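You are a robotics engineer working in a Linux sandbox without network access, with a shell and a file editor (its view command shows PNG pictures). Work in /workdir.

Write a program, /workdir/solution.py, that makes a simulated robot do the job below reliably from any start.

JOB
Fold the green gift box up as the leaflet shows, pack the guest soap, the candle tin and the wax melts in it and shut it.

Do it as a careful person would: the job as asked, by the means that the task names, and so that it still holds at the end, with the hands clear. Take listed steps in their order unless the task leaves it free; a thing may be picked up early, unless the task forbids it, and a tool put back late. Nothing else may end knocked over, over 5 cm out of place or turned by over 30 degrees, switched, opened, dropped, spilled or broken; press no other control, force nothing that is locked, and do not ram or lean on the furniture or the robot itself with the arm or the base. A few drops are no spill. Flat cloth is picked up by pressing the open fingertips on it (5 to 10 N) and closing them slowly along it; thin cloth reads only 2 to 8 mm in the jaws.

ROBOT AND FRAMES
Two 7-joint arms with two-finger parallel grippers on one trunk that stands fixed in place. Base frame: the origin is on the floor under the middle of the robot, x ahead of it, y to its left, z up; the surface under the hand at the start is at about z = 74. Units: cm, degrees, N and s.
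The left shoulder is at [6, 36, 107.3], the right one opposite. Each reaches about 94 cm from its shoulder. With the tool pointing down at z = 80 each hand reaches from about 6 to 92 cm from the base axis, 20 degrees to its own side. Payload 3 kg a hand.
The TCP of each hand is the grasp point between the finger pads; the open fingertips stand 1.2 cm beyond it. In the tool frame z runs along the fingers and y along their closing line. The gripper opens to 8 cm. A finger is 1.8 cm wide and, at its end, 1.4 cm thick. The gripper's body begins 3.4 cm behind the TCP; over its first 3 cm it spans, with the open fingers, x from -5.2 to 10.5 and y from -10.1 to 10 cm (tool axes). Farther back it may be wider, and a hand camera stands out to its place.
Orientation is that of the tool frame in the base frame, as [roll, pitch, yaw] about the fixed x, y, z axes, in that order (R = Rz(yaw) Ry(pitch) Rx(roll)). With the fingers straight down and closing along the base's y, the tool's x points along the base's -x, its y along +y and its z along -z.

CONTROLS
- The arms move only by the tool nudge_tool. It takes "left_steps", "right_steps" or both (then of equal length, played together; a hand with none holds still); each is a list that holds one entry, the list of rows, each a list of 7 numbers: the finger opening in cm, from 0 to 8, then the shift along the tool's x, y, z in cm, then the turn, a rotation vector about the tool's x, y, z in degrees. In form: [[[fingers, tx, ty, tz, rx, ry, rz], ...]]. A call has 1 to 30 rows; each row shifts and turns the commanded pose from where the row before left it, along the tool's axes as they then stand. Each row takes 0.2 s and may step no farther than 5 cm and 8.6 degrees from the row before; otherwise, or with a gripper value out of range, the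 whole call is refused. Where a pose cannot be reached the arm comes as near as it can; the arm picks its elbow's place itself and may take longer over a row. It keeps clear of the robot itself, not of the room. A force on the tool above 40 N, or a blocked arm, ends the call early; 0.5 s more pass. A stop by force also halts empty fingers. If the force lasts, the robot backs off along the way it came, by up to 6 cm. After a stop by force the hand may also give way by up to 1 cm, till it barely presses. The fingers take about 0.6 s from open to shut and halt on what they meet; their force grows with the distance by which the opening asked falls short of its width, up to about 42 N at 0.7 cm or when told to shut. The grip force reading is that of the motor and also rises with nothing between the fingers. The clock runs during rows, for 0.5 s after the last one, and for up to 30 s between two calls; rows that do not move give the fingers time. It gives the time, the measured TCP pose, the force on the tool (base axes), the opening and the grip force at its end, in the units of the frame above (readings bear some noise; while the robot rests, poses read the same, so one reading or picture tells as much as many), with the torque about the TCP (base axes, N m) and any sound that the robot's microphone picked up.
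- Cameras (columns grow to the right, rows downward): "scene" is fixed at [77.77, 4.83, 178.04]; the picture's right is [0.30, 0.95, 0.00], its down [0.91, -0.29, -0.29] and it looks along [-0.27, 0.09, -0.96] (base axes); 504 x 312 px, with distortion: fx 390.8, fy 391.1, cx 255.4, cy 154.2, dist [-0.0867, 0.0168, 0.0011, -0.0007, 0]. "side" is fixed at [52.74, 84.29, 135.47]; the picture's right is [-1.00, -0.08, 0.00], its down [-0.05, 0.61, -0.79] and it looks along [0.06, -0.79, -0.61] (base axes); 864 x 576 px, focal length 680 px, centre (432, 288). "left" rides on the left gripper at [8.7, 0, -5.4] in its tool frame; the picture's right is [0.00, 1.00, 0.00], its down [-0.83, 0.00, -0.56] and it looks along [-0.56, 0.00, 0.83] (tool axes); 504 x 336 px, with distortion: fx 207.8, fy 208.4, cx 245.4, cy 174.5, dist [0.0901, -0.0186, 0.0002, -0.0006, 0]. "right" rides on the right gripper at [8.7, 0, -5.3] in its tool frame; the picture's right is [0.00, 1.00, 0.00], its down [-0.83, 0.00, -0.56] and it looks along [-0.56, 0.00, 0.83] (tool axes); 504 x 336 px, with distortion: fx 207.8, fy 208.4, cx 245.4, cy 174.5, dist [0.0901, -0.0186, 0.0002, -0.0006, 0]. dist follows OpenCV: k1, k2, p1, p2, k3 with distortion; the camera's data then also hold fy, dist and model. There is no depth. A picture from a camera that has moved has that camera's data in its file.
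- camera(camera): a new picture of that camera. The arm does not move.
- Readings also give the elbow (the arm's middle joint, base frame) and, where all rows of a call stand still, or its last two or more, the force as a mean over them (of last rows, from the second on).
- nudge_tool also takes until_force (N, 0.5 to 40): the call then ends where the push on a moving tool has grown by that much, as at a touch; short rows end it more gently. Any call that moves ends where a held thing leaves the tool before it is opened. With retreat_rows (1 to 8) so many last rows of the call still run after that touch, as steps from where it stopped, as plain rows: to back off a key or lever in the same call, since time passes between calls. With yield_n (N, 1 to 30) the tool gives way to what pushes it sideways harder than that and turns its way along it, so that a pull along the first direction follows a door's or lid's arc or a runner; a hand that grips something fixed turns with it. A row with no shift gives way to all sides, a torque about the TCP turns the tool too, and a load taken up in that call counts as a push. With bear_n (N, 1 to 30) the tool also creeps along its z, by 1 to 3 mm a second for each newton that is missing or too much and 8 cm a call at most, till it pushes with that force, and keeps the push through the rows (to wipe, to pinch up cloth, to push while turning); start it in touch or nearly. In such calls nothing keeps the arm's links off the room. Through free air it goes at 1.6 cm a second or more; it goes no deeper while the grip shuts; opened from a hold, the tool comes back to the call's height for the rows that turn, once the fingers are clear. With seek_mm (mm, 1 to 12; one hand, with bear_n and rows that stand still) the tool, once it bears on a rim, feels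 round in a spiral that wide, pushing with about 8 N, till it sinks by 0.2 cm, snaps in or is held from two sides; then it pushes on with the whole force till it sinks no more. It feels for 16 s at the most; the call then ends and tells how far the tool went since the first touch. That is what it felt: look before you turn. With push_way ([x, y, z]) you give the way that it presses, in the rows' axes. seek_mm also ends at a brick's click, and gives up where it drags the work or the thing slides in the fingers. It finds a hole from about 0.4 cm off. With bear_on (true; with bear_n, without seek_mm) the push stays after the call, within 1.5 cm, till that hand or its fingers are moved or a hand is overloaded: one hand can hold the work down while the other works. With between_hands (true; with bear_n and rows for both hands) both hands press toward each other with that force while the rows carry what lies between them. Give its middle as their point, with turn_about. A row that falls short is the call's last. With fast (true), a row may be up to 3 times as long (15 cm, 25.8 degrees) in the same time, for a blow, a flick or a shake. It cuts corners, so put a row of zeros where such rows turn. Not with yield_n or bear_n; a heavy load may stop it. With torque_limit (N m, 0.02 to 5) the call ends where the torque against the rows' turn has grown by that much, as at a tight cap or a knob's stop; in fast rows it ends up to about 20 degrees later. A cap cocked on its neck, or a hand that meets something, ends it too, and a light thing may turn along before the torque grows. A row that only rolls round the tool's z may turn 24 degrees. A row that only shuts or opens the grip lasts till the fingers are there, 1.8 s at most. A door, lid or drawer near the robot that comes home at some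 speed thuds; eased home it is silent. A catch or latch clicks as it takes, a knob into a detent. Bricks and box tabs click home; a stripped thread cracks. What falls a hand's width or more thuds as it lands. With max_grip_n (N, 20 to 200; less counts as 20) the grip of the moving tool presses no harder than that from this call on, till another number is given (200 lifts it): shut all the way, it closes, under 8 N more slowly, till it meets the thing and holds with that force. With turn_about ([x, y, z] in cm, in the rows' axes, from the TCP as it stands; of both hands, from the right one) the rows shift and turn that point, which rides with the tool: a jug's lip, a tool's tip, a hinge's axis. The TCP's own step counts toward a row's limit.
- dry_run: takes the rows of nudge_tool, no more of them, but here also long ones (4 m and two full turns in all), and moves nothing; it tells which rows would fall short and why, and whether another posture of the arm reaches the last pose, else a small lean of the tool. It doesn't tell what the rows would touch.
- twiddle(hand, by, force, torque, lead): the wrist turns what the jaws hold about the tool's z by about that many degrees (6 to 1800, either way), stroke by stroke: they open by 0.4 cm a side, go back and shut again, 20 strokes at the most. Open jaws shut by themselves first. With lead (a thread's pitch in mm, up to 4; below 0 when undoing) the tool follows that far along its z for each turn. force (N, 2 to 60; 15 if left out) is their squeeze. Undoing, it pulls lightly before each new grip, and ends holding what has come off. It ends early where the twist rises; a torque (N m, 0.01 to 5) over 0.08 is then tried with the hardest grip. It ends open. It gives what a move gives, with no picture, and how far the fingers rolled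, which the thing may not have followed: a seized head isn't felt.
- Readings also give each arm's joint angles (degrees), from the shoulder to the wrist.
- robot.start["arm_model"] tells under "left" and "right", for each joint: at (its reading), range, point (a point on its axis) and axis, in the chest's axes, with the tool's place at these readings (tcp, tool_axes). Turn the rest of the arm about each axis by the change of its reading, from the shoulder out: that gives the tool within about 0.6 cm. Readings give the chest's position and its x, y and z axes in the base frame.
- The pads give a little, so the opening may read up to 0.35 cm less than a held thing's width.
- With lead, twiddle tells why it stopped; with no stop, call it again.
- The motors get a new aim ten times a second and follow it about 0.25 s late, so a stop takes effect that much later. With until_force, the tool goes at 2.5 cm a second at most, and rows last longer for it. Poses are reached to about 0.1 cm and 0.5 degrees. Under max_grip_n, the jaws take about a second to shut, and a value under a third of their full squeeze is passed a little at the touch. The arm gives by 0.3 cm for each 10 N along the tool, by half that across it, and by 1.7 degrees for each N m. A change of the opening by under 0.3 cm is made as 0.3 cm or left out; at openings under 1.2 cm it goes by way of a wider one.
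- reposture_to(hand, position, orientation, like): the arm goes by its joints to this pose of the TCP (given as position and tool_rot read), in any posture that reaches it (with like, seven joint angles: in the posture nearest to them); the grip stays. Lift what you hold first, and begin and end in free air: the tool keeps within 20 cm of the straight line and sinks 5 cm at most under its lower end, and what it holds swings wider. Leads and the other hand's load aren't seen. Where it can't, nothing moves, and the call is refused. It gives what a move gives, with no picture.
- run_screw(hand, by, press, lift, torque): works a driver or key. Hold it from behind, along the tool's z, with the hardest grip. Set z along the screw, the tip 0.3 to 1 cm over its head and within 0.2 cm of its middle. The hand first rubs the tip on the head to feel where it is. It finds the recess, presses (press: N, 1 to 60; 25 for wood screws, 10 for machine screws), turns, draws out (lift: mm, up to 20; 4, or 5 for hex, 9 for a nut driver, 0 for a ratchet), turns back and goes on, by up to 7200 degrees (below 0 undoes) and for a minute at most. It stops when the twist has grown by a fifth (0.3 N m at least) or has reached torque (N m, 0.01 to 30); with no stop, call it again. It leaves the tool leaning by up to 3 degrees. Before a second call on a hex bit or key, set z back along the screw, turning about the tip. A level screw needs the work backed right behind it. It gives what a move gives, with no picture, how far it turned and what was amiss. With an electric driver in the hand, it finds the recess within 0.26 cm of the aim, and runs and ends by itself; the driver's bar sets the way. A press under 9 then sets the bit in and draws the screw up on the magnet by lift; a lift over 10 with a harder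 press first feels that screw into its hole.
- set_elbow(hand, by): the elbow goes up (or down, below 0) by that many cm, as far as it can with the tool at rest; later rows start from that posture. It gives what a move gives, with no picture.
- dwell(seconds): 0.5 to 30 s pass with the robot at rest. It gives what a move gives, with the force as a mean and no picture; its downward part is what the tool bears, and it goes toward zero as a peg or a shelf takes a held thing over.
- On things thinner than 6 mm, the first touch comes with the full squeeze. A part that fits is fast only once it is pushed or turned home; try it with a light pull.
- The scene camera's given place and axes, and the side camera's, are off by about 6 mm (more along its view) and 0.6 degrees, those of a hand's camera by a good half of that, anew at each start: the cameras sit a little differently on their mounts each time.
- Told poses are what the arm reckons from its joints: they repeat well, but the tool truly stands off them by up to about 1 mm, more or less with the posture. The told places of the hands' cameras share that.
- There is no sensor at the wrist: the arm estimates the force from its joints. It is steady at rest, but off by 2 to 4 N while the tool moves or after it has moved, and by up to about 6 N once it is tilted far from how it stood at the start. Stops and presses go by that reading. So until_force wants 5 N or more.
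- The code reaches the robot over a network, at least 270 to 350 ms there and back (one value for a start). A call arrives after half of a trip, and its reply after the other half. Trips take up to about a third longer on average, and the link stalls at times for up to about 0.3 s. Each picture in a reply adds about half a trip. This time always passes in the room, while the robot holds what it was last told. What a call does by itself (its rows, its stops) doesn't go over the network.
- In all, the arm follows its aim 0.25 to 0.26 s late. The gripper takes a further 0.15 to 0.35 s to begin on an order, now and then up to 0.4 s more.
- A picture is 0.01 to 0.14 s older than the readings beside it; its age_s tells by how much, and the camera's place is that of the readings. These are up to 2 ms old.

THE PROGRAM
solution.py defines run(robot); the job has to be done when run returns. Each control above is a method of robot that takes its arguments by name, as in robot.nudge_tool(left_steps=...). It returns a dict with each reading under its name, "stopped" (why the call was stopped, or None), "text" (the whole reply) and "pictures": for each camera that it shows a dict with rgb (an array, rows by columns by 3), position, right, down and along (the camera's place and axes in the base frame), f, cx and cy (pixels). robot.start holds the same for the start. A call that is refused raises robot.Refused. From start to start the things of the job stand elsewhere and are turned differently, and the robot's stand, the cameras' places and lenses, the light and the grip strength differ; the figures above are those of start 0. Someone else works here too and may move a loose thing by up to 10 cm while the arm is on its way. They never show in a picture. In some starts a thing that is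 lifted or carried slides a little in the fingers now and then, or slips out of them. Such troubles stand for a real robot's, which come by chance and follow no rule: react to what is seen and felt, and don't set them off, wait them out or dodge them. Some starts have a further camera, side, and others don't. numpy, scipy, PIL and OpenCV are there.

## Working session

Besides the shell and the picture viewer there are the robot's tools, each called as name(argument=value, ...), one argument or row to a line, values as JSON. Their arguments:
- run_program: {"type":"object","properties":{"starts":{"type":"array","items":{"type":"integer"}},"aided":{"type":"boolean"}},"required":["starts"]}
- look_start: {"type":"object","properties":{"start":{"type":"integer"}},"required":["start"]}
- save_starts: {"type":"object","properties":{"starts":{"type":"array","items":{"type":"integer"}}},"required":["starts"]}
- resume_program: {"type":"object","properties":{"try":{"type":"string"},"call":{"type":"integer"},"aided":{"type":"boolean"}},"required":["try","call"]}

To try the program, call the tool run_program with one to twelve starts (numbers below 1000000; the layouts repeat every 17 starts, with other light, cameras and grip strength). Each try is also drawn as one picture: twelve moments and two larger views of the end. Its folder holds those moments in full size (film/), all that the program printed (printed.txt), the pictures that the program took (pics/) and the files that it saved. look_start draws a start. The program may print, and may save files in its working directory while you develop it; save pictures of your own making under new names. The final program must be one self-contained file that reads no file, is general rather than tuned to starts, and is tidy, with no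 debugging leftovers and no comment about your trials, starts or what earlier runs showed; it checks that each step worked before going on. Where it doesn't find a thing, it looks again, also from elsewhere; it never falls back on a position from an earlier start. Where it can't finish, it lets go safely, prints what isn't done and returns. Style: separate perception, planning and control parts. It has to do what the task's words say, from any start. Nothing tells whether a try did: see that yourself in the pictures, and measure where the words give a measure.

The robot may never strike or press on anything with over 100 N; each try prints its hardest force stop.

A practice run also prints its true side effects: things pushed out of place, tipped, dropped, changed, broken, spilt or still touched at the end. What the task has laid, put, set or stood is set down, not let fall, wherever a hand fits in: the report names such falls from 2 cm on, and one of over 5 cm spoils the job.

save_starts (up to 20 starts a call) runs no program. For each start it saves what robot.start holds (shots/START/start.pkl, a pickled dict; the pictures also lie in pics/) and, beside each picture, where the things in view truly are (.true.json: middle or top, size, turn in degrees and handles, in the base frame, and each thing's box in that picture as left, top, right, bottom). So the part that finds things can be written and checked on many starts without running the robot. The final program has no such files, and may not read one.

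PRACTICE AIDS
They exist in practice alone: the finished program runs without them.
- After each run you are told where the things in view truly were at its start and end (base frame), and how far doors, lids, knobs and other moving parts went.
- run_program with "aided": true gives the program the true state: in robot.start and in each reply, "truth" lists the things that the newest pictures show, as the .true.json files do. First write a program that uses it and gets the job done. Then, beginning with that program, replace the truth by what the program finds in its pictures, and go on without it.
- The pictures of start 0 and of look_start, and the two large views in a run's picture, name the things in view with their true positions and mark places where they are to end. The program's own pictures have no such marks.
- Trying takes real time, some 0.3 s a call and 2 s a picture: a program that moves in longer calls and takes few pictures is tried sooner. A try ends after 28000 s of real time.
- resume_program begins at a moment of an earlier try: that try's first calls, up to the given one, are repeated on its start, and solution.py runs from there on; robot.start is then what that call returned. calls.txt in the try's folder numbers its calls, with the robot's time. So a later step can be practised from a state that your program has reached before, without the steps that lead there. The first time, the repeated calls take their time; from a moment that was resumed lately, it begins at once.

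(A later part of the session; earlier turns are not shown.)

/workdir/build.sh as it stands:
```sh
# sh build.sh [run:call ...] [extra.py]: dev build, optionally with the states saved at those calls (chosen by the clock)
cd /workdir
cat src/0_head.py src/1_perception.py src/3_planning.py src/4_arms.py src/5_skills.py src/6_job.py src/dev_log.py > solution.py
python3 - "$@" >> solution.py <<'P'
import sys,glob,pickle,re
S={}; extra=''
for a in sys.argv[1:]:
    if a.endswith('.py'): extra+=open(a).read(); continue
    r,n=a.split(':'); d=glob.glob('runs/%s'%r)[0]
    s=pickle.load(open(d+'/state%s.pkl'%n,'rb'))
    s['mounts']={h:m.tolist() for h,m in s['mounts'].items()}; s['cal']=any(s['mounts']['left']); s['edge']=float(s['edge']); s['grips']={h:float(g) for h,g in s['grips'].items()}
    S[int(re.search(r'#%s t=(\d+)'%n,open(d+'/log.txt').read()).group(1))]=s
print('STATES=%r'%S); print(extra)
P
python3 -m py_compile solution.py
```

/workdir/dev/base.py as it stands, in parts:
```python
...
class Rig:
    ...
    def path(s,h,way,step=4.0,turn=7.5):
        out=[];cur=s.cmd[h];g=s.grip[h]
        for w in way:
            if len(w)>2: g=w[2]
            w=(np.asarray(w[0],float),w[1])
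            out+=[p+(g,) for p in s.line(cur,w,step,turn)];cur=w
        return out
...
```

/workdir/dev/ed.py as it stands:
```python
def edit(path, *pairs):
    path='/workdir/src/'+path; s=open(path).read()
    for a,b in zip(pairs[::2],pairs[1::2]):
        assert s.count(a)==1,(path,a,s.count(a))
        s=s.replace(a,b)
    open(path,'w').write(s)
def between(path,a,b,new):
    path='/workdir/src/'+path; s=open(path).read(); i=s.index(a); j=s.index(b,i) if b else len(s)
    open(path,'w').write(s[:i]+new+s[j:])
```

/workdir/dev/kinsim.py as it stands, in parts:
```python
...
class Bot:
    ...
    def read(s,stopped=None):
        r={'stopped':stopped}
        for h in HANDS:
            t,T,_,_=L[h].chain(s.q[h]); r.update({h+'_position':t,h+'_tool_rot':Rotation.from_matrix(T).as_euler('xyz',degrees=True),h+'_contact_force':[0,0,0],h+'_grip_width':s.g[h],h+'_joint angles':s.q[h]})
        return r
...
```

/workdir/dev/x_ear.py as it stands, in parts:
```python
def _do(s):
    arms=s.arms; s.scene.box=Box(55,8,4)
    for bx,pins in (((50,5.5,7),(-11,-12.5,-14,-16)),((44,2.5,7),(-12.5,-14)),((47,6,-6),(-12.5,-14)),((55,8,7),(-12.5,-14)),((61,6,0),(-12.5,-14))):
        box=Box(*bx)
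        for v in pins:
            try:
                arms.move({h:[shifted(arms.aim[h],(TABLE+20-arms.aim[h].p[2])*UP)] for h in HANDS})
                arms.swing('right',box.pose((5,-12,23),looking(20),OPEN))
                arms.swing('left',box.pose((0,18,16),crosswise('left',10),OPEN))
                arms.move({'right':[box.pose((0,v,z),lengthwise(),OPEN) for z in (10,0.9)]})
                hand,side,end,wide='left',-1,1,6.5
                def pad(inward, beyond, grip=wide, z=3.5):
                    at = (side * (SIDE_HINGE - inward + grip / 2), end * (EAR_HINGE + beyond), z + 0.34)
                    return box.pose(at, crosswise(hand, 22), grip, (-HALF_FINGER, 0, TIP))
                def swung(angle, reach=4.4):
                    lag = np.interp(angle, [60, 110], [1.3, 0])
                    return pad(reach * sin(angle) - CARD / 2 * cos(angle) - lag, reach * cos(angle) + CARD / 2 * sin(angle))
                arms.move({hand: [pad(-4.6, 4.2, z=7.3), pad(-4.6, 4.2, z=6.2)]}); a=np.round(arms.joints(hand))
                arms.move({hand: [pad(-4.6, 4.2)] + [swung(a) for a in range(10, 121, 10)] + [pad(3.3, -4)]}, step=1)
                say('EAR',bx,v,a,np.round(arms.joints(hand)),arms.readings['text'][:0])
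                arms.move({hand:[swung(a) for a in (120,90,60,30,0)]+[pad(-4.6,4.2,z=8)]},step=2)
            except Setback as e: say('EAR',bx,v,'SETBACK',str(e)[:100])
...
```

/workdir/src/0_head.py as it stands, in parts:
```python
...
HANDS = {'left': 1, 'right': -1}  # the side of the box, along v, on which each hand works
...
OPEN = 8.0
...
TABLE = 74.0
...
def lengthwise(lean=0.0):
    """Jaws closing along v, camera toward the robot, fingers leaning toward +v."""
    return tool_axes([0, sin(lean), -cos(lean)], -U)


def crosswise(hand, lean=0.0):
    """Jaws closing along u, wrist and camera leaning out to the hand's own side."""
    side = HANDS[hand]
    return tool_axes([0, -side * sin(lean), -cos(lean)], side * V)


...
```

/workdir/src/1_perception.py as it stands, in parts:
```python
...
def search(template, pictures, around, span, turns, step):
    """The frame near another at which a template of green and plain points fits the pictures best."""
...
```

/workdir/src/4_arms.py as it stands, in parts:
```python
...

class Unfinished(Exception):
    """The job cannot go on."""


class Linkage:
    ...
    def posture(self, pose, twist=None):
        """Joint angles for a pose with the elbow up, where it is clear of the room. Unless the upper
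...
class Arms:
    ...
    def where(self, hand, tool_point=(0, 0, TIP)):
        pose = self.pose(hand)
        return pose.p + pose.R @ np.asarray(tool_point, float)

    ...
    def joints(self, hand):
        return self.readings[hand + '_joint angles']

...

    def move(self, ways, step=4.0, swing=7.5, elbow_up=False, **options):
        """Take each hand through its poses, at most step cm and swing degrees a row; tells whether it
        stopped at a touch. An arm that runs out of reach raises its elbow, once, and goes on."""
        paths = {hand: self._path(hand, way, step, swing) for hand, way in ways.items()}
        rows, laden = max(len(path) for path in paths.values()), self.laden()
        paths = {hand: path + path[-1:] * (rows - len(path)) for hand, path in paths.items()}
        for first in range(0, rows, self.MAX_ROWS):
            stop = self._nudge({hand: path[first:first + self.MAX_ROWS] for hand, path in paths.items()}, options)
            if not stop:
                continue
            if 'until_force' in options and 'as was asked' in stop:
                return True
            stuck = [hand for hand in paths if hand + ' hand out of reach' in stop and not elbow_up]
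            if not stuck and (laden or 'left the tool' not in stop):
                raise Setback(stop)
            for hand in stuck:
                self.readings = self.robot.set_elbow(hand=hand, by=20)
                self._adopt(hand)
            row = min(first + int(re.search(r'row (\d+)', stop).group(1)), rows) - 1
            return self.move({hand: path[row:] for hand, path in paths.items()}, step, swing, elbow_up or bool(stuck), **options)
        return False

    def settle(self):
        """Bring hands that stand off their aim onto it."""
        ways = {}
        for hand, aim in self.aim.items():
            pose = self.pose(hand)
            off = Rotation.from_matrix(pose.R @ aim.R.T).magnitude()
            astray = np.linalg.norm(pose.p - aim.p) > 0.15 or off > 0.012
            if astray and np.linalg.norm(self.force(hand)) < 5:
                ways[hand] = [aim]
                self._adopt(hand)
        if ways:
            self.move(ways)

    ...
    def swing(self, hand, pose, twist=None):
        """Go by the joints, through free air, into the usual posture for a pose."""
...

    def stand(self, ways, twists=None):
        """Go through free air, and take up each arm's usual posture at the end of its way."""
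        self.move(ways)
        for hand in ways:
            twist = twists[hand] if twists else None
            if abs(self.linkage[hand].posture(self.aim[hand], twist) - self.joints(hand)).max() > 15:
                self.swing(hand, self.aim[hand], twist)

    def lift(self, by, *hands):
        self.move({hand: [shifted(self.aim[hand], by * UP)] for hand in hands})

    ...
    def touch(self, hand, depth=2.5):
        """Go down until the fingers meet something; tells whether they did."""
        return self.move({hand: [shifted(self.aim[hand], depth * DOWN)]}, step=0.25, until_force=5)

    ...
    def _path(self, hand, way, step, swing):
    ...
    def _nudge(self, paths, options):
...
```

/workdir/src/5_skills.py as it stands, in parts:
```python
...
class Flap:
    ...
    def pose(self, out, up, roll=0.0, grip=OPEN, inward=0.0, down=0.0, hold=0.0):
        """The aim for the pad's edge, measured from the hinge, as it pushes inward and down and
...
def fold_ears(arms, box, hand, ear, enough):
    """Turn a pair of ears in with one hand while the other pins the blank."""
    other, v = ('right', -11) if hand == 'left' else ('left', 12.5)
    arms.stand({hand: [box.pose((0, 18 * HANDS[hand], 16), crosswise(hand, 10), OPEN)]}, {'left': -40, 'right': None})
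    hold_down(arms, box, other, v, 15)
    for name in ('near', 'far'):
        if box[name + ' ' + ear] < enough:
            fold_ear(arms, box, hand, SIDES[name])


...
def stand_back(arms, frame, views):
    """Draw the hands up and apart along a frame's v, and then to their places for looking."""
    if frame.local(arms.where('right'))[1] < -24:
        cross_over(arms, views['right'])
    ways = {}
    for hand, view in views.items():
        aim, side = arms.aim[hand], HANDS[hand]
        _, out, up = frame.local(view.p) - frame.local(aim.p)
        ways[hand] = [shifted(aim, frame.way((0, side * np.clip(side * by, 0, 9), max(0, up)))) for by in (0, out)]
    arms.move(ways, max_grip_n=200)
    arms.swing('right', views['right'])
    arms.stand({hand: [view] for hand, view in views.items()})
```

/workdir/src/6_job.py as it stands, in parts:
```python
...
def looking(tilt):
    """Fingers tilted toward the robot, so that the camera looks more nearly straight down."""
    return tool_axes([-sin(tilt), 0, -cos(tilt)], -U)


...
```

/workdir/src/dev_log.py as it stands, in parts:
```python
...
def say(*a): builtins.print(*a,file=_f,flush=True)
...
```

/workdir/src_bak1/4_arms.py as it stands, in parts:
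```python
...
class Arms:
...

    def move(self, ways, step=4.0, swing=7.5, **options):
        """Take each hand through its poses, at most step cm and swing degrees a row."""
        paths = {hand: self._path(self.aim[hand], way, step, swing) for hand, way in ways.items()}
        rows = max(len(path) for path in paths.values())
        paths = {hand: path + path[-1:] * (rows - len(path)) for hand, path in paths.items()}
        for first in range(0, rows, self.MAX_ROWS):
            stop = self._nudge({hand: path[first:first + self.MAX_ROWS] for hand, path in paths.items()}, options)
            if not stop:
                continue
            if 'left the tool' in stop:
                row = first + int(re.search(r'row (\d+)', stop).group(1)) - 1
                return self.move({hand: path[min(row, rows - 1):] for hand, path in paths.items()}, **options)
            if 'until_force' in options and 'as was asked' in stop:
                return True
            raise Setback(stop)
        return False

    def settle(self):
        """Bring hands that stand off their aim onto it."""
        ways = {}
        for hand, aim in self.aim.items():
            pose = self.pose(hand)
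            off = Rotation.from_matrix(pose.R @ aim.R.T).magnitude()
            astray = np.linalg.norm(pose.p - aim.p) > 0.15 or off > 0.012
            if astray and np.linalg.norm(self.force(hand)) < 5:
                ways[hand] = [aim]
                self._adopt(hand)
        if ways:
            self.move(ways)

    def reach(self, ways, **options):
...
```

```bash
cd /workdir && python3 - <<'E'
import sys; sys.path.insert(0,'dev')
from ed import *
edit('4_arms.py',
'''class Unfinished(Exception):''','''class OutOfReach(Setback):
    """An arm cannot follow its way in the posture that it has."""


class Unfinished(Exception):''')
between('4_arms.py','    def move(self, ways','    def settle(self)','''    def move(self, ways, step=4.0, swing=7.5, **options):
        """Take each hand through its poses, at most step cm and swing degrees a row; tells whether it
        stopped at a touch."""
        paths = {hand: self._path(hand, way, step, swing) for hand, way in ways.items()}
        rows, laden = max(len(path) for path in paths.values()), self.laden()
        paths = {hand: path + path[-1:] * (rows - len(path)) for hand, path in paths.items()}
        for first in range(0, rows, self.MAX_ROWS):
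            stop = self._nudge({hand: path[first:first + self.MAX_ROWS] for hand, path in paths.items()}, options)
            if not stop:
                continue
            if 'until_force' in options and 'as was asked' in stop:
                return True
            if laden or 'left the tool' not in stop:
                raise (OutOfReach if 'out of reach' in stop else Setback)(stop)
            row = min(first + int(re.search(r'row (\\d+)', stop).group(1)), rows) - 1
            return self.move({hand: path[row:] for hand, path in paths.items()}, step, swing, **options)
        return False

    def roam(self, ways, **options):
        """Go through free air; an arm that runs out of reach well above the box stays where it got to."""
        try:
            self.move(ways, **options)
        except OutOfReach:
            for hand, way in ways.items():
                with suppress(OutOfReach):
                    self.move({hand: way[-1:]}, **options)
                if self.where(hand)[2] < TABLE + 9:
                    raise

''')
between('4_arms.py','    def stand(self, ways','    def lift(self','''    def stand(self, ways, twists=None):
        """Go through free air, and take up each arm's usual posture at the end of its way."""
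        self.roam(ways)
        for hand, (*_, goal) in ways.items():
            twist = (twists or {}).get(hand)
            if abs(self.linkage[hand].posture(goal, twist) - self.joints(hand)).max() > 15:
                self.swing(hand, goal, twist)

''')
edit('5_skills.py','''    other, v = ('right', -11) if hand == 'left' else ('left', 12.5)
    arms.stand({hand: [box.pose((0, 18 * HANDS[hand], 16), crosswise(hand, 10), OPEN)]}, {'left': -40, 'right': None})
''','''    other, v = ('right', -13.5) if hand == 'left' else ('left', 12.5)
    arms.stand({hand: [box.pose((0, 18 * HANDS[hand], 16), crosswise(hand, 10), OPEN)],
                other: [box.pose((0, v, 16), lengthwise(), OPEN)]}, {other: 20})
''','''    """Turn a pair of ears in with one hand while the other pins the blank."""''','''    """Turn a pair of ears in with one hand while the other, its elbow out of the way, pins the blank."""''',
"    arms.move(ways, max_grip_n=200)\n","    arms.roam(ways, max_grip_n=200)\n")
s=open('dev/x_ear.py').read()
s=s.replace("(((50,5.5,7),(-11,-12.5,-14,-16)),((44,2.5,7),(-12.5,-14)),((47,6,-6),(-12.5,-14)),((55,8,7),(-12.5,-14)),((61,6,0),(-12.5,-14)))","(((50,5.5,7),(15,30)),((44,2.5,7),(15,30)),((47,4,9),(15,30)),((55,8,9),(15,30)),((61,6,7),(15,30)))")
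s=s.replace("for v in pins:","for tw in pins:\n            v=-13.5").replace("arms.swing('right',box.pose((5,-12,23),looking(20),OPEN))","arms.swing('right',box.pose((0,v,16),lengthwise(),OPEN),tw)").replace("say('EAR',bx,v,a,","say('EAR',bx,tw,a,arms.readings['right_elbow'],np.round(arms.joints('right')),")
open('dev/x_ear.py','w').write(s)
E
sh build.sh dev/x_ear.py
```

```text
(no output)
```

run_program(
  starts=[0],
  aided=true,
)

```text
start 0: the program ran to its end; ended at 194 s after 70 calls; force stops 0; side effects: none; picture: runs/094_start0/film.png
truly, at the start (base frame, cm): green gift box middle [54.9, 8.1, 74.1], turned 4.0 degrees; guest soap middle [69.3, -9.3, 75.1], turned -18.0 degrees; green gift box inside top [54.9, 8.3, 74.3], turned 4.0 degrees; candle tin middle [51.2, -20.0, 75.1], turned -138.0 degrees; wax melts middle [61.3, -27.9, 75.0], turned -2.0 degrees; green gift box right back ear middle [64.7, 20.0, 74.1], turned to 0.0 degrees (shut 90.0, open 0.0); green gift box back wall middle [54.1, 19.2, 74.1], turned to -0.0 degrees (shut 90.0, open 0.0); green gift box right lid wing middle [62.9, 30.9, 74.1], turned to 0.0 degrees (shut 90.0, open 0.0); gift box leaflet middle [83.7, 25.0, 87.3], turned -107.0 degrees; green gift box lid middle [53.3, 29.9, 74.1], turned to 0.0 degrees (shut 90.0, open 0.0); green gift box right side middle [65.5, 8.9, 74.1], turned to -0.0 degrees (shut 90.0, open 0.0); green gift box left back ear middle [43.5, 18.4, 74.1], turned to 0.0 degrees (shut 90.0, open 0.0); green gift box left lid wing middle [43.7, 29.5, 74.1], turned to 0.0 degrees (shut 90.0, open 0.0); green gift box lid flap middle [52.6, 40.0, 74.1], turned to 0.0 degrees (shut 90.0, open 0.0); green gift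 box left side middle [44.2, 7.3, 74.1], turned to -0.0 degrees (shut 90.0, open 0.0); green gift box inner wall middle [56.1, -8.7, 74.1], turned to 0.0 degrees (shut 90.0, open 0.0)
truly, at the end (base frame, cm): green gift box middle [54.9, 8.1, 74.1], turned 4.0 degrees; guest soap middle [69.3, -9.3, 75.1], turned -18.0 degrees; green gift box inside top [54.9, 8.3, 74.3], turned 4.0 degrees; candle tin middle [51.2, -20.0, 75.1], turned -138.0 degrees; wax melts middle [61.3, -27.9, 75.0], turned -2.0 degrees; green gift box right front ear middle [66.3, -2.4, 74.1], turned to -0.0 degrees (shut 90.0, open 0.0); green gift box inner wall middle [56.1, -8.7, 74.1], turned to 0.0 degrees (shut 90.0, open 0.0); green gift box wall top middle [55.9, -5.9, 74.1], turned to -0.0 degrees (shut 90.0, open 0.0); green gift box front wall middle [55.7, -3.1, 74.1], turned to -0.0 degrees (shut 90.0, open 0.0); green gift box left back ear middle [43.5, 18.4, 74.1], turned to 0.0 degrees (shut 90.0, open 0.0); green gift box left side middle [44.2, 7.3, 74.1], turned to -0.0 degrees (shut 90.0, open 0.0); green gift box back wall middle [54.1, 19.2, 74.1], turned to -0.0 degrees (shut 90.0, open 0.0); green gift box left lid wing middle [43.7, 29.5, 74.1], turned to 0.0 degrees (shut 90.0, open 0.0); green gift box right side middle [65.5, 8.9, 74.1], turned to -0.0 degrees (shut 90.0, open 0.0); green gift box lid middle [53.3, 29.9, 74.1], turned to 0.0 degrees (shut 90.0, open 0.0); green gift box left front ear middle [45.1, -3.9, 74.1], turned to -0.0 degrees (shut 90.0, open 0.0)
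truly, parts that move: green gift box right back ear turns from 90 (shut) to 0 (open) degrees: 0 at the start, 0 to 0 on the way, 0 at the end; green gift box back wall turns from 90 (shut) to 0 (open) degrees: -0 at the start, -0 to -0 on the way, -0 at the end; green gift box right lid wing turns from 90 (shut) to 0 (open) degrees: 0 at the start, 0 to 0 on the way, 0 at the end; green gift box lid turns from 90 (shut) to 0 (open) degrees: 0 at the start, 0 to 0 on the way, 0 at the end; green gift box right side turns from 90 (shut) to 0 (open) degrees: -0 at the start, -0 to -0 on the way, -0 at the end; green gift box left back ear turns from 90 (shut) to 0 (open) degrees: 0 at the start, 0 to 0 on the way, 0 at the end; green gift box left lid wing turns from 90 (shut) to 0 (open) degrees: 0 at the start, 0 to 0 on the way, 0 at the end; green gift box lid flap turns from 90 (shut) to 0 (open) degrees: 0 at the start, 0 to 0 on the way, 0 at the end
The box is folded, packed and shut.
```

```bash
cd /workdir && grep -E "^(EAR|STOP|SHORT|REF|Trace|  )" runs/094_start0/log.txt | sed -E 's/\. +/,/g; s/ +/ /g' | cut -c1-200
```

```text
EAR (50, 5.5, 7) 15 [ 34,4,6,162,100,15,-141.] [27.6, -26.18, 129.8] [ 21,32,9,128,-13,21,34.] [ 35,20,6,144,88,13,-130.] 
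EAR (50, 5.5, 7) 30 [ 33,4,8,162,102,14,-142.] [29.0, -28.68, 129.3] [ 12,34,17,127,-25,23,42.] [ 33,20,8,144,89,12,-130.] 
EAR (44, 2.5, 7) 15 [ 54,2,0,164,119,12,-146.] [25.3, -27.09, 132.11] [ 22,26,8,140,-15,14,36.] [ 53,18,-3,146,104,13,-135.] 
EAR (44, 2.5, 7) 30 [ 56,2,-1,164,120,11,-148.] [25.3, -27.21, 132.1] [ 21,26,9,140,-16,14,37.] [ 52,18,-1,146,105,12,-135.] 
EAR (47, 4, 9) 15 [ 48,3,1,163,113,12,-144.] [26.6, -26.62, 130.81] [ 22,29,8,133,-14,18,33.] [ 46,19,0,145,99,12,-132.] 
EAR (47, 4, 9) 30 [ 46,3,3,163,114,12,-145.] [27.8, -29.0, 130.61] [ 12,30,16,133,-24,20,40.] [ 44,19,3,145,100,12,-133.] 
EAR (55, 8, 9) 15 [ 17,6,16,159,90,15,-137.] [29.92, -25.59, 127.01] [ 20,38,10,115,-14,28,31.] [ 25,22,9,140,78,13,-124.] 
EAR (55, 8, 9) 30 [ 20,6,13,159,89,15,-136.] [31.61, -28.8, 126.3] [ 10,40,20,114,-26,30,39.] [ 25,22,9,141,76,13,-123.] 
EAR (61, 6, 7) 15 [ 20,12,8,150,75,16,-127.] [32.0, -26.91, 124.8] [ 16,43,11,105,-14,33,29.] [ 27,27,4,131,63,17,-113.] 
EAR (61, 6, 7) 30 [ 20,12,8,150,74,16,-127.] [33.51, -30.29, 124.0] [ 6,46,22,104,-27,35,37.] [ 27,27,4,131,62,18,-113.] 
```

```bash
cd /workdir && sed -i "s/{other: 20})/{other: 15})/" src/5_skills.py && sh build.sh
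```

```text
(no output)
```

run_program(
  starts=[0,2,4,5,8,10],
  aided=true,
)

```text
start 0: the program ran to its end; ended at 915 s after 410 calls; force stops 0; side effects: none; picture: runs/095_start0/film.png
truly, at the start (base frame, cm): green gift box middle [54.9, 8.1, 74.1], turned 4.0 degrees; guest soap middle [69.3, -9.3, 75.1], turned -18.0 degrees; green gift box inside top [54.9, 8.3, 74.3], turned 4.0 degrees; candle tin middle [51.2, -20.0, 75.1], turned -138.0 degrees; wax melts middle [61.3, -27.9, 75.0], turned -2.0 degrees; green gift box right back ear middle [64.7, 20.0, 74.1], turned to 0.0 degrees (shut 90.0, open 0.0); green gift box back wall middle [54.1, 19.2, 74.1], turned to -0.0 degrees (shut 90.0, open 0.0); green gift box right lid wing middle [62.9, 30.9, 74.1], turned to 0.0 degrees (shut 90.0, open 0.0); gift box leaflet middle [83.7, 25.0, 87.3], turned -107.0 degrees; green gift box lid middle [53.3, 29.9, 74.1], turned to 0.0 degrees (shut 90.0, open 0.0); green gift box right side middle [65.5, 8.9, 74.1], turned to -0.0 degrees (shut 90.0, open 0.0); green gift box left back ear middle [43.5, 18.4, 74.1], turned to 0.0 degrees (shut 90.0, open 0.0); green gift box left lid wing middle [43.7, 29.5, 74.1], turned to 0.0 degrees (shut 90.0, open 0.0); green gift box lid flap middle [52.6, 40.0, 74.1], turned to 0.0 degrees (shut 90.0, open 0.0); green gift box left side middle [44.2, 7.3, 74.1], turned to -0.0 degrees (shut 90.0, open 0.0); green gift box inner wall middle [56.1, -8.7, 74.1], turned to 0.0 degrees (shut 90.0, open 0.0)
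truly, at the end (base frame, cm): green gift box middle [50.2, 5.3, 74.1], turned 6.0 degrees; guest soap middle [52.4, 8.1, 75.4], turned -84.0 degrees; green gift box inside top [50.2, 5.5, 74.3], turned 6.0 degrees; candle tin middle [46.2, 7.5, 75.4], turned 141.0 degrees; wax melts middle [48.7, 1.4, 75.3], turned -84.0 degrees; green gift box wall top middle [51.0, -3.0, 79.2], turned to 88.6 degrees (shut 90.0, open 0.0); green gift box right front ear middle [56.2, -2.5, 76.7], turned to 89.6 degrees (shut 90.0, open 0.0); green gift box lid flap middle [50.9, -2.2, 76.9], turned to 86.7 degrees (shut 90.0, open 0.0); green gift box front wall middle [51.1, -3.3, 76.7], turned to 89.4 degrees (shut 90.0, open 0.0); green gift box inner wall middle [51.0, -2.6, 76.7], turned to 90.6 degrees (shut 90.0, open 0.0); green gift box lid middle [50.1, 6.0, 79.1], turned to 93.0 degrees (shut 90.0, open 0.0); green gift box left front ear middle [45.8, -3.5, 76.7], turned to 89.6 degrees (shut 90.0, open 0.0); green gift box right lid wing middle [57.8, 6.5, 77.1], turned to 90.6 degrees (shut 90.0, open 0.0); green gift box right side middle [58.3, 6.1, 76.7], turned to 89.3 degrees (shut 90.0, open 0.0); green gift box left lid wing middle [42.5, 5.0, 77.1], turned to 90.3 degrees (shut 90.0, open 0.0); green gift box left side middle [42.1, 4.5, 76.7], turned to 89.3 degrees (shut 90.0, open 0.0)
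truly, parts that move: green gift box right back ear turns from 90 (shut) to 0 (open) degrees: 0 at the start, -16.2 to 167.5 on the way, 89.5 at the end; green gift box back wall turns from 90 (shut) to 0 (open) degrees: -0 at the start, -0.1 to 90.5 on the way, 87.5 at the end; green gift box right lid wing turns from 90 (shut) to 0 (open) degrees: 0 at the start, 0 to 163.4 on the way, 90.6 at the end; green gift box lid turns from 90 (shut) to 0 (open) degrees: 0 at the start, -1 to 93 on the way, 93 at the end; green gift box right side turns from 90 (shut) to 0 (open) degrees: -0 at the start, -0 to 144.7 on the way, 89.3 at the end; green gift box left back ear turns from 90 (shut) to 0 (open) degrees: 0 at the start, -10.7 to 167.8 on the way, 89.4 at the end; green gift box left lid wing turns from 90 (shut) to 0 (open) degrees: 0 at the start, 0 to 165.3 on the way, 90.3 at the end; green gift box lid flap turns from 90 (shut) to 0 (open) degrees: 0 at the start, 0 to 125.2 on the way, 86.7 at the end
The box is folded, packed and shut.

start 2: the program ran to its end; ended at 1060 s after 478 calls; force stops 1, the hardest at 41 N; side effects: none; picture: runs/095_start2/film.png
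truly, at the start (base frame, cm): green gift box middle [59.5, 12.6, 74.1], turned 3.0 degrees; guest soap middle [42.4, -18.4, 75.1], turned 120.0 degrees; green gift box inside top [59.4, 12.7, 74.3], turned 3.0 degrees; candle tin middle [62.8, -14.6, 75.1], turned -151.0 degrees; wax melts middle [51.4, -16.1, 75.0], turned -30.0 degrees; gift box leaflet middle [83.5, 23.8, 87.3], turned -78.0 degrees; green gift box right back ear middle [69.5, 24.2, 74.1], turned to 0.0 degrees (shut 90.0, open 0.0); green gift box right side middle [70.1, 13.1, 74.1], turned to -0.0 degrees (shut 90.0, open 0.0); green gift box back wall middle [58.9, 23.7, 74.1], turned to -0.0 degrees (shut 90.0, open 0.0); green gift box right lid wing middle [68.0, 35.2, 74.1], turned to 0.0 degrees (shut 90.0, open 0.0); green gift box inner wall middle [60.3, -4.2, 74.1], turned to 0.0 degrees (shut 90.0, open 0.0); green gift box lid middle [58.4, 34.4, 74.1], turned to 0.0 degrees (shut 90.0, open 0.0); green gift box right front ear middle [70.6, 1.9, 74.1], turned to -0.0 degrees (shut 90.0, open 0.0); green gift box left back ear middle [48.3, 23.2, 74.1], turned to 0.0 degrees (shut 90.0, open 0.0); green gift box front wall middle [60.0, 1.4, 74.1], turned to -0.0 degrees (shut 90.0, open 0.0); green gift box left side middle [48.8, 12.0, 74.1], turned to -0.0 degrees (shut 90.0, open 0.0)
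truly, at the end (base frame, cm): green gift box middle [49.9, 5.1, 74.1], turned 4.0 degrees; guest soap middle [52.3, 8.2, 75.4], turned 94.0 degrees; green gift box inside top [49.9, 5.3, 74.3], turned 4.0 degrees; candle tin middle [46.0, 7.5, 75.4], turned 123.0 degrees; wax melts middle [50.2, 1.4, 75.3], turned -86.0 degrees; green gift box wall top middle [50.5, -3.2, 79.2], turned to 88.7 degrees (shut 90.0, open 0.0); green gift box right front ear middle [55.7, -2.9, 76.7], turned to 89.6 degrees (shut 90.0, open 0.0); green gift box front wall middle [50.5, -3.5, 76.7], turned to 89.4 degrees (shut 90.0, open 0.0); green gift box lid flap middle [50.4, -2.4, 76.8], turned to 86.3 degrees (shut 90.0, open 0.0); green gift box inner wall middle [50.4, -2.8, 76.7], turned to 90.5 degrees (shut 90.0, open 0.0); green gift box lid middle [49.9, 5.8, 79.0], turned to 93.5 degrees (shut 90.0, open 0.0); green gift box left front ear middle [45.2, -3.5, 76.7], turned to 89.6 degrees (shut 90.0, open 0.0); green gift box right lid wing middle [57.6, 6.0, 77.1], turned to 90.5 degrees (shut 90.0, open 0.0); green gift box right side middle [58.1, 5.6, 76.7], turned to 89.4 degrees (shut 90.0, open 0.0); green gift box left lid wing middle [42.2, 5.1, 77.1], turned to 88.8 degrees (shut 90.0, open 0.0); green gift box left side middle [41.8, 4.6, 76.7], turned to 89.4 degrees (shut 90.0, open 0.0)
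truly, parts that move: green gift box right back ear turns from 90 (shut) to 0 (open) degrees: 0 at the start, -17.2 to 166.6 on the way, 89.5 at the end; green gift box right side turns from 90 (shut) to 0 (open) degrees: -0 at the start, -0 to 145.1 on the way, 89.4 at the end; green gift box back wall turns from 90 (shut) to 0 (open) degrees: -0 at the start, -0.1 to 90.5 on the way, 87.5 at the end; green gift box right lid wing turns from 90 (shut) to 0 (open) degrees: 0 at the start, 0 to 165.5 on the way, 90.5 at the end; green gift box inner wall turns from 90 (shut) to 0 (open) degrees: 0 at the start, 0 to 106.8 on the way, 90.5 at the end; green gift box lid turns from 90 (shut) to 0 (open) degrees: 0 at the start, -1 to 93.5 on the way, 93.5 at the end; green gift box right front ear turns from 90 (shut) to 0 (open) degrees: -0 at the start, -17.1 to 167.5 on the way, 89.6 at the end; green gift box left back ear turns from 90 (shut) to 0 (open) degrees: 0 at the start, -9.9 to 165.9 on the way, 89.5 at the end
Setback: stopped in row 10 (left hand): the force on the tool passed its limit at 41 N (the readings are from after the stop); the commanded pose is now the measured one
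The box is folded, packed and shut.

start 4: the program ran to its end; ended at 941 s after 440 calls; force stops 2, the hardest at 40 N; side effects: none; picture: runs/095_start4/film.png
truly, at the start (base frame, cm): green gift box middle [54.5, 0.8, 74.1], turned 12.0 degrees; guest soap middle [65.5, -22.6, 75.1], turned 70.0 degrees; green gift box inside top [54.5, 0.9, 74.3], turned 12.0 degrees; candle tin middle [38.8, -33.0, 75.1], turned -41.0 degrees; wax melts middle [53.4, -25.1, 75.0], turned -3.0 degrees; green gift box back wall middle [52.1, 11.7, 74.1], turned to -0.0 degrees (shut 90.0, open 0.0); green gift box left back ear middle [41.7, 9.3, 74.1], turned to 0.0 degrees (shut 90.0, open 0.0); green gift box left side middle [44.1, -1.5, 74.1], turned to 0.0 degrees (shut 90.0, open 0.0); green gift box right back ear middle [62.5, 13.9, 74.1], turned to 0.0 degrees (shut 90.0, open 0.0); green gift box right side middle [64.9, 3.1, 74.1], turned to 0.0 degrees (shut 90.0, open 0.0); green gift box lid middle [49.8, 22.1, 74.1], turned to 0.0 degrees (shut 90.0, open 0.0); green gift box left lid wing middle [40.3, 20.3, 74.1], turned to 0.0 degrees (shut 90.0, open 0.0); green gift box front wall middle [56.9, -10.2, 74.1], turned to -0.0 degrees (shut 90.0, open 0.0); green gift box left front ear middle [46.6, -12.5, 74.1], turned to -0.0 degrees (shut 90.0, open 0.0); green gift box wall top middle [57.6, -12.9, 74.1], turned to -0.0 degrees (shut 90.0, open 0.0); green gift box right lid wing middle [59.2, 24.5, 74.1], turned to 0.0 degrees (shut 90.0, open 0.0)
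truly, at the end (base frame, cm): green gift box middle [51.4, 5.0, 74.1], turned 9.0 degrees; guest soap middle [53.3, 8.6, 75.4], turned 99.0 degrees; green gift box inside top [51.4, 5.2, 74.3], turned 9.0 degrees; candle tin middle [47.4, 6.8, 75.4], turned -122.0 degrees; wax melts middle [52.0, 1.2, 75.3], turned -81.0 degrees; green gift box wall top middle [52.7, -3.2, 79.2], turned to 88.3 degrees (shut 90.0, open 0.0); green gift box right front ear middle [57.9, -2.4, 76.7], turned to 89.6 degrees (shut 90.0, open 0.0); green gift box lid flap middle [52.6, -2.4, 77.0], turned to 86.8 degrees (shut 90.0, open 0.0); green gift box front wall middle [52.8, -3.5, 76.7], turned to 89.4 degrees (shut 90.0, open 0.0); green gift box inner wall middle [52.7, -2.8, 76.7], turned to 90.9 degrees (shut 90.0, open 0.0); green gift box lid middle [51.3, 5.7, 79.1], turned to 92.9 degrees (shut 90.0, open 0.0); green gift box left front ear middle [47.5, -4.0, 76.7], turned to 89.6 degrees (shut 90.0, open 0.0); green gift box right lid wing middle [58.9, 6.6, 77.1], turned to 91.1 degrees (shut 90.0, open 0.0); green gift box right side middle [59.5, 6.3, 76.7], turned to 89.3 degrees (shut 90.0, open 0.0); green gift box left lid wing middle [43.7, 4.2, 77.1], turned to 89.0 degrees (shut 90.0, open 0.0); green gift box left side middle [43.3, 3.8, 76.7], turned to 89.3 degrees (shut 90.0, open 0.0)
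truly, parts that move: green gift box back wall turns from 90 (shut) to 0 (open) degrees: -0 at the start, -0.2 to 90.5 on the way, 87.5 at the end; green gift box left back ear turns from 90 (shut) to 0 (open) degrees: 0 at the start, -7.6 to 171.2 on the way, 89.5 at the end; green gift box left side turns from 90 (shut) to 0 (open) degrees: 0 at the start, 0 to 140.5 on the way, 89.3 at the end; green gift box right back ear turns from 90 (shut) to 0 (open) degrees: 0 at the start, -16.9 to 168 on the way, 89.4 at the end; green gift box right side turns from 90 (shut) to 0 (open) degrees: 0 at the start, 0 to 145 on the way, 89.3 at the end; green gift box lid turns from 90 (shut) to 0 (open) degrees: 0 at the start, -0.9 to 92.9 on the way, 92.9 at the end; green gift box left lid wing turns from 90 (shut) to 0 (open) degrees: 0 at the start, 0 to 163.7 on the way, 89 at the end; green gift box front wall turns from 90 (shut) to 0 (open) degrees: -0 at the start, -0.1 to 90.7 on the way, 89.4 at the end
Setback: stopped in row 8 (right hand): the force on the tool passed its limit at 40 N (the readings are from after the stop); the commanded pose is now the measured one
Setback: stopped in row 4 (right hand): the force on the tool passed its limit at 40 N (the readings are from after the stop); the commanded pose is now the measured one
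The box is folded, packed and shut.

start 5: the program ran to its end; ended at 1018 s after 449 calls; force stops 0; side effects: none; picture: runs/095_start5/film.png
truly, at the start (base frame, cm): green gift box middle [51.4, 7.3, 74.1], turned -8.0 degrees; guest soap middle [45.3, -17.0, 75.1], turned 158.0 degrees; green gift box inside top [51.4, 7.4, 74.3], turned -8.0 degrees; candle tin middle [72.0, -13.7, 75.1], turned -35.0 degrees; wax melts middle [63.1, -20.7, 75.0], turned 165.0 degrees; green gift box right back ear middle [63.5, 16.7, 74.1], turned to 0.0 degrees (shut 90.0, open 0.0); green gift box right side middle [61.9, 5.7, 74.1], turned to -0.0 degrees (shut 90.0, open 0.0); gift box leaflet middle [91.6, 12.2, 87.3], turned -81.0 degrees; green gift box right lid wing middle [64.2, 27.8, 74.1], turned to 0.0 degrees (shut 90.0, open 0.0); green gift box back wall middle [53.0, 18.3, 74.1], turned to -0.0 degrees (shut 90.0, open 0.0); green gift box lid middle [54.6, 28.9, 74.1], turned to 0.0 degrees (shut 90.0, open 0.0); green gift box right front ear middle [60.3, -5.4, 74.1], turned to -0.0 degrees (shut 90.0, open 0.0); green gift box left back ear middle [42.5, 19.8, 74.1], turned to 0.0 degrees (shut 90.0, open 0.0); green gift box front wall middle [49.8, -3.8, 74.1], turned to -0.0 degrees (shut 90.0, open 0.0); green gift box lid flap middle [56.1, 39.0, 74.1], turned to 0.0 degrees (shut 90.0, open 0.0); green gift box left lid wing middle [45.1, 30.6, 74.1], turned to 0.0 degrees (shut 90.0, open 0.0)
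truly, at the end (base frame, cm): green gift box middle [52.1, 5.7, 74.1], turned 1.0 degrees; guest soap middle [54.3, 9.0, 75.4], turned 91.0 degrees; green gift box inside top [52.1, 5.8, 74.3], turned 1.0 degrees; candle tin middle [48.5, 8.2, 75.4], turned -124.0 degrees; wax melts middle [52.1, 1.8, 75.3], turned 90.0 degrees; green gift box wall top middle [52.2, -2.7, 79.2], turned to 88.3 degrees (shut 90.0, open 0.0); green gift box right front ear middle [57.5, -2.6, 76.7], turned to 89.6 degrees (shut 90.0, open 0.0); green gift box front wall middle [52.2, -3.0, 76.7], turned to 89.4 degrees (shut 90.0, open 0.0); green gift box inner wall middle [52.2, -2.3, 76.7], turned to 90.9 degrees (shut 90.0, open 0.0); green gift box lid flap middle [52.2, -1.8, 76.8], turned to 86.1 degrees (shut 90.0, open 0.0); green gift box lid middle [52.1, 6.4, 79.0], turned to 93.6 degrees (shut 90.0, open 0.0); green gift box left front ear middle [47.0, -2.8, 76.7], turned to 89.6 degrees (shut 90.0, open 0.0); green gift box right lid wing middle [59.8, 6.2, 77.0], turned to 90.8 degrees (shut 90.0, open 0.0); green gift box right side middle [60.3, 5.8, 76.7], turned to 89.4 degrees (shut 90.0, open 0.0); green gift box left lid wing middle [44.4, 6.0, 77.0], turned to 89.5 degrees (shut 90.0, open 0.0); green gift box left side middle [43.9, 5.5, 76.7], turned to 89.4 degrees (shut 90.0, open 0.0)
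truly, parts that move: green gift box right back ear turns from 90 (shut) to 0 (open) degrees: 0 at the start, -18.6 to 166.2 on the way, 89.5 at the end; green gift box right side turns from 90 (shut) to 0 (open) degrees: -0 at the start, -0 to 145.7 on the way, 89.4 at the end; green gift box right lid wing turns from 90 (shut) to 0 (open) degrees: 0 at the start, 0 to 166 on the way, 90.8 at the end; green gift box back wall turns from 90 (shut) to 0 (open) degrees: -0 at the start, -0.1 to 90.5 on the way, 87.5 at the end; green gift box lid turns from 90 (shut) to 0 (open) degrees: 0 at the start, -1.1 to 93.6 on the way, 93.6 at the end; green gift box right front ear turns from 90 (shut) to 0 (open) degrees: -0 at the start, -18.4 to 166.9 on the way, 89.6 at the end; green gift box left back ear turns from 90 (shut) to 0 (open) degrees: 0 at the start, -10.5 to 167.2 on the way, 89.4 at the end; green gift box front wall turns from 90 (shut) to 0 (open) degrees: -0 at the start, -0.1 to 90.5 on the way, 89.4 at the end
The box is folded, packed and shut.

start 8: the program ran to its end; ended at 921 s after 415 calls; force stops 0; side effects: none; picture: runs/095_start8/film.png
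truly, at the start (base frame, cm): green gift box middle [61.9, 11.9, 74.1], turned -6.0 degrees; guest soap middle [81.9, -11.3, 75.1], turned 96.0 degrees; green gift box inside top [61.9, 12.1, 74.3], turned -6.0 degrees; candle tin middle [52.3, -14.1, 75.1], turned -71.0 degrees; wax melts middle [67.1, -20.7, 75.0], turned -128.0 degrees; green gift box back wall middle [63.1, 23.1, 74.1], turned to -0.0 degrees (shut 90.0, open 0.0); green gift box lid middle [64.2, 33.6, 74.1], turned to 0.0 degrees (shut 90.0, open 0.0); green gift box right back ear middle [73.7, 21.9, 74.1], turned to 0.0 degrees (shut 90.0, open 0.0); green gift box right lid wing middle [73.8, 33.0, 74.1], turned to 0.0 degrees (shut 90.0, open 0.0); green gift box left back ear middle [52.5, 24.1, 74.1], turned to 0.0 degrees (shut 90.0, open 0.0); green gift box left lid wing middle [54.7, 35.0, 74.1], turned to 0.0 degrees (shut 90.0, open 0.0); green gift box lid flap middle [65.3, 43.8, 74.1], turned to 0.0 degrees (shut 90.0, open 0.0); green gift box right side middle [72.5, 10.8, 74.1], turned to 0.0 degrees (shut 90.0, open 0.0); green gift box left side middle [51.3, 13.1, 74.1], turned to 0.0 degrees (shut 90.0, open 0.0); green gift box inner wall middle [60.1, -4.8, 74.1], turned to 0.0 degrees (shut 90.0, open 0.0); green gift box wall top middle [60.4, -2.0, 74.1], turned to -0.0 degrees (shut 90.0, open 0.0)
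truly, at the end (base frame, cm): green gift box middle [62.5, 8.1, 74.1], turned 4.0 degrees; guest soap middle [64.6, 11.7, 75.4], turned 94.0 degrees; green gift box inside top [62.5, 8.3, 74.3], turned 4.0 degrees; candle tin middle [58.2, 10.6, 75.4], turned -157.0 degrees; wax melts middle [62.8, 4.5, 75.3], turned -86.0 degrees; green gift box wall top middle [63.0, -0.3, 79.2], turned to 87.1 degrees (shut 90.0, open 0.0); green gift box right front ear middle [68.3, 0.1, 76.7], turned to 89.6 degrees (shut 90.0, open 0.0); green gift box front wall middle [63.1, -0.6, 76.7], turned to 89.4 degrees (shut 90.0, open 0.0); green gift box inner wall middle [63.0, 0.1, 76.7], turned to 92.0 degrees (shut 90.0, open 0.0); green gift box lid flap middle [63.0, 0.6, 76.4], turned to 85.0 degrees (shut 90.0, open 0.0); green gift box lid middle [62.4, 8.8, 78.8], turned to 94.7 degrees (shut 90.0, open 0.0); green gift box left front ear middle [57.8, -0.6, 76.7], turned to 89.6 degrees (shut 90.0, open 0.0); green gift box right side middle [70.6, 8.6, 76.7], turned to 89.6 degrees (shut 90.0, open 0.0); green gift box right lid wing middle [70.1, 9.1, 76.9], turned to 90.0 degrees (shut 90.0, open 0.0); green gift box left lid wing middle [54.8, 8.0, 76.9], turned to 89.8 degrees (shut 90.0, open 0.0); green gift box left side middle [54.3, 7.5, 76.7], turned to 89.6 degrees (shut 90.0, open 0.0)
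truly, parts that move: green gift box back wall turns from 90 (shut) to 0 (open) degrees: -0 at the start, -0.1 to 90.5 on the way, 87.6 at the end; green gift box lid turns from 90 (shut) to 0 (open) degrees: 0 at the start, -0.9 to 94.7 on the way, 94.7 at the end; green gift box right back ear turns from 90 (shut) to 0 (open) degrees: 0 at the start, -15.6 to 169.5 on the way, 89.7 at the end; green gift box right lid wing turns from 90 (shut) to 0 (open) degrees: 0 at the start, 0 to 163 on the way, 90 at the end; green gift box left back ear turns from 90 (shut) to 0 (open) degrees: 0 at the start, -6.6 to 170.3 on the way, 89.7 at the end; green gift box left lid wing turns from 90 (shut) to 0 (open) degrees: 0 at the start, 0 to 163.4 on the way, 89.8 at the end; green gift box lid flap turns from 90 (shut) to 0 (open) degrees: 0 at the start, 0 to 120.9 on the way, 85 at the end; green gift box right side turns from 90 (shut) to 0 (open) degrees: 0 at the start, 0 to 144.5 on the way, 89.6 at the end
The box is folded, packed and shut.

start 10: the program ran to its end; ended at 223 s after 122 calls; force stops 0; side effects: none; picture: runs/095_start10/film.png
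truly, at the start (base frame, cm): green gift box middle [68.9, 3.2, 74.1], turned 11.0 degrees; guest soap middle [51.8, -21.4, 75.1], turned -78.0 degrees; green gift box inside top [68.9, 3.4, 74.3], turned 11.0 degrees; candle tin middle [48.3, -0.5, 75.1], turned -100.0 degrees; wax melts middle [65.7, -23.7, 75.0], turned 92.0 degrees; green gift box left back ear middle [56.4, 12.1, 74.1], turned to 0.0 degrees (shut 90.0, open 0.0); green gift box left lid wing middle [55.3, 23.1, 74.1], turned to 0.0 degrees (shut 90.0, open 0.0); green gift box back wall middle [66.8, 14.2, 74.1], turned to -0.0 degrees (shut 90.0, open 0.0); green gift box left side middle [58.5, 1.2, 74.1], turned to -0.0 degrees (shut 90.0, open 0.0); green gift box lid middle [64.8, 24.6, 74.1], turned to 0.0 degrees (shut 90.0, open 0.0); green gift box lid flap middle [62.9, 34.6, 74.1], turned to 0.0 degrees (shut 90.0, open 0.0); green gift box right back ear middle [77.3, 16.1, 74.1], turned to 0.0 degrees (shut 90.0, open 0.0); green gift box right lid wing middle [74.2, 26.8, 74.1], turned to 0.0 degrees (shut 90.0, open 0.0); green gift box left front ear middle [60.6, -9.9, 74.1], turned to -0.0 degrees (shut 90.0, open 0.0); green gift box right side middle [79.4, 5.2, 74.1], turned to -0.0 degrees (shut 90.0, open 0.0); green gift box front wall middle [71.1, -7.8, 74.1], turned to -0.0 degrees (shut 90.0, open 0.0)
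truly, at the end (base frame, cm): green gift box middle [56.9, 6.0, 74.2], turned 2.0 degrees; guest soap middle [52.4, -25.0, 75.1], turned -78.0 degrees; green gift box inside top [56.9, 6.2, 74.3], turned 2.0 degrees; candle tin middle [63.4, -34.1, 75.1], turned -99.0 degrees; wax melts middle [65.7, -23.7, 75.0], turned 92.0 degrees; green gift box lid middle [56.1, 27.8, 74.1], turned to 0.0 degrees (shut 90.0, open 0.0); green gift box front wall middle [57.3, -5.2, 74.2], turned to 0.0 degrees (shut 90.0, open 0.0); green gift box wall top middle [57.4, -8.0, 74.2], turned to 0.0 degrees (shut 90.0, open 0.0); green gift box inner wall middle [57.5, -10.8, 74.2], turned to 0.0 degrees (shut 90.0, open 0.0); green gift box left lid wing middle [46.5, 27.8, 74.2], turned to 0.0 degrees (shut 90.0, open 0.0); green gift box left front ear middle [46.7, -5.6, 74.2], turned to 0.0 degrees (shut 90.0, open 0.0); green gift box lid flap middle [55.7, 38.0, 74.1], turned to -0.0 degrees (shut 90.0, open 0.0); green gift box right lid wing middle [65.7, 28.5, 74.2], turned to 0.0 degrees (shut 90.0, open 0.0); green gift box back wall middle [56.5, 17.2, 74.1], turned to -0.0 degrees (shut 90.0, open 0.0); green gift box right front ear middle [68.0, -4.8, 74.2], turned to 0.0 degrees (shut 90.0, open 0.0); green gift box left side middle [46.2, 5.6, 74.2], turned to 0.0 degrees (shut 90.0, open 0.0)
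truly, parts that move: green gift box left back ear turns from 90 (shut) to 0 (open) degrees: 0 at the start, 0 to 0 on the way, 0 at the end; green gift box left lid wing turns from 90 (shut) to 0 (open) degrees: 0 at the start, 0 to 0 on the way, 0 at the end; green gift box back wall turns from 90 (shut) to 0 (open) degrees: -0 at the start, -0 to -0 on the way, -0 at the end; green gift box left side turns from 90 (shut) to 0 (open) degrees: -0 at the start, -0 to -0 on the way, 0 at the end; green gift box lid turns from 90 (shut) to 0 (open) degrees: 0 at the start, 0 to 0 on the way, 0 at the end; green gift box lid flap turns from 90 (shut) to 0 (open) degrees: 0 at the start, 0 to 0 on the way, -0 at the end; green gift box right back ear turns from 90 (shut) to 0 (open) degrees: 0 at the start, 0 to 0 on the way, 0 at the end; green gift box right lid wing turns from 90 (shut) to 0 (open) degrees: 0 at the start, 0 to 0 on the way, 0 at the end
Stopped: could not bring the blank within reach. Not done: fold the box, pack the guest soap, pack the candle tin, pack the wax melts, shut the box.
```

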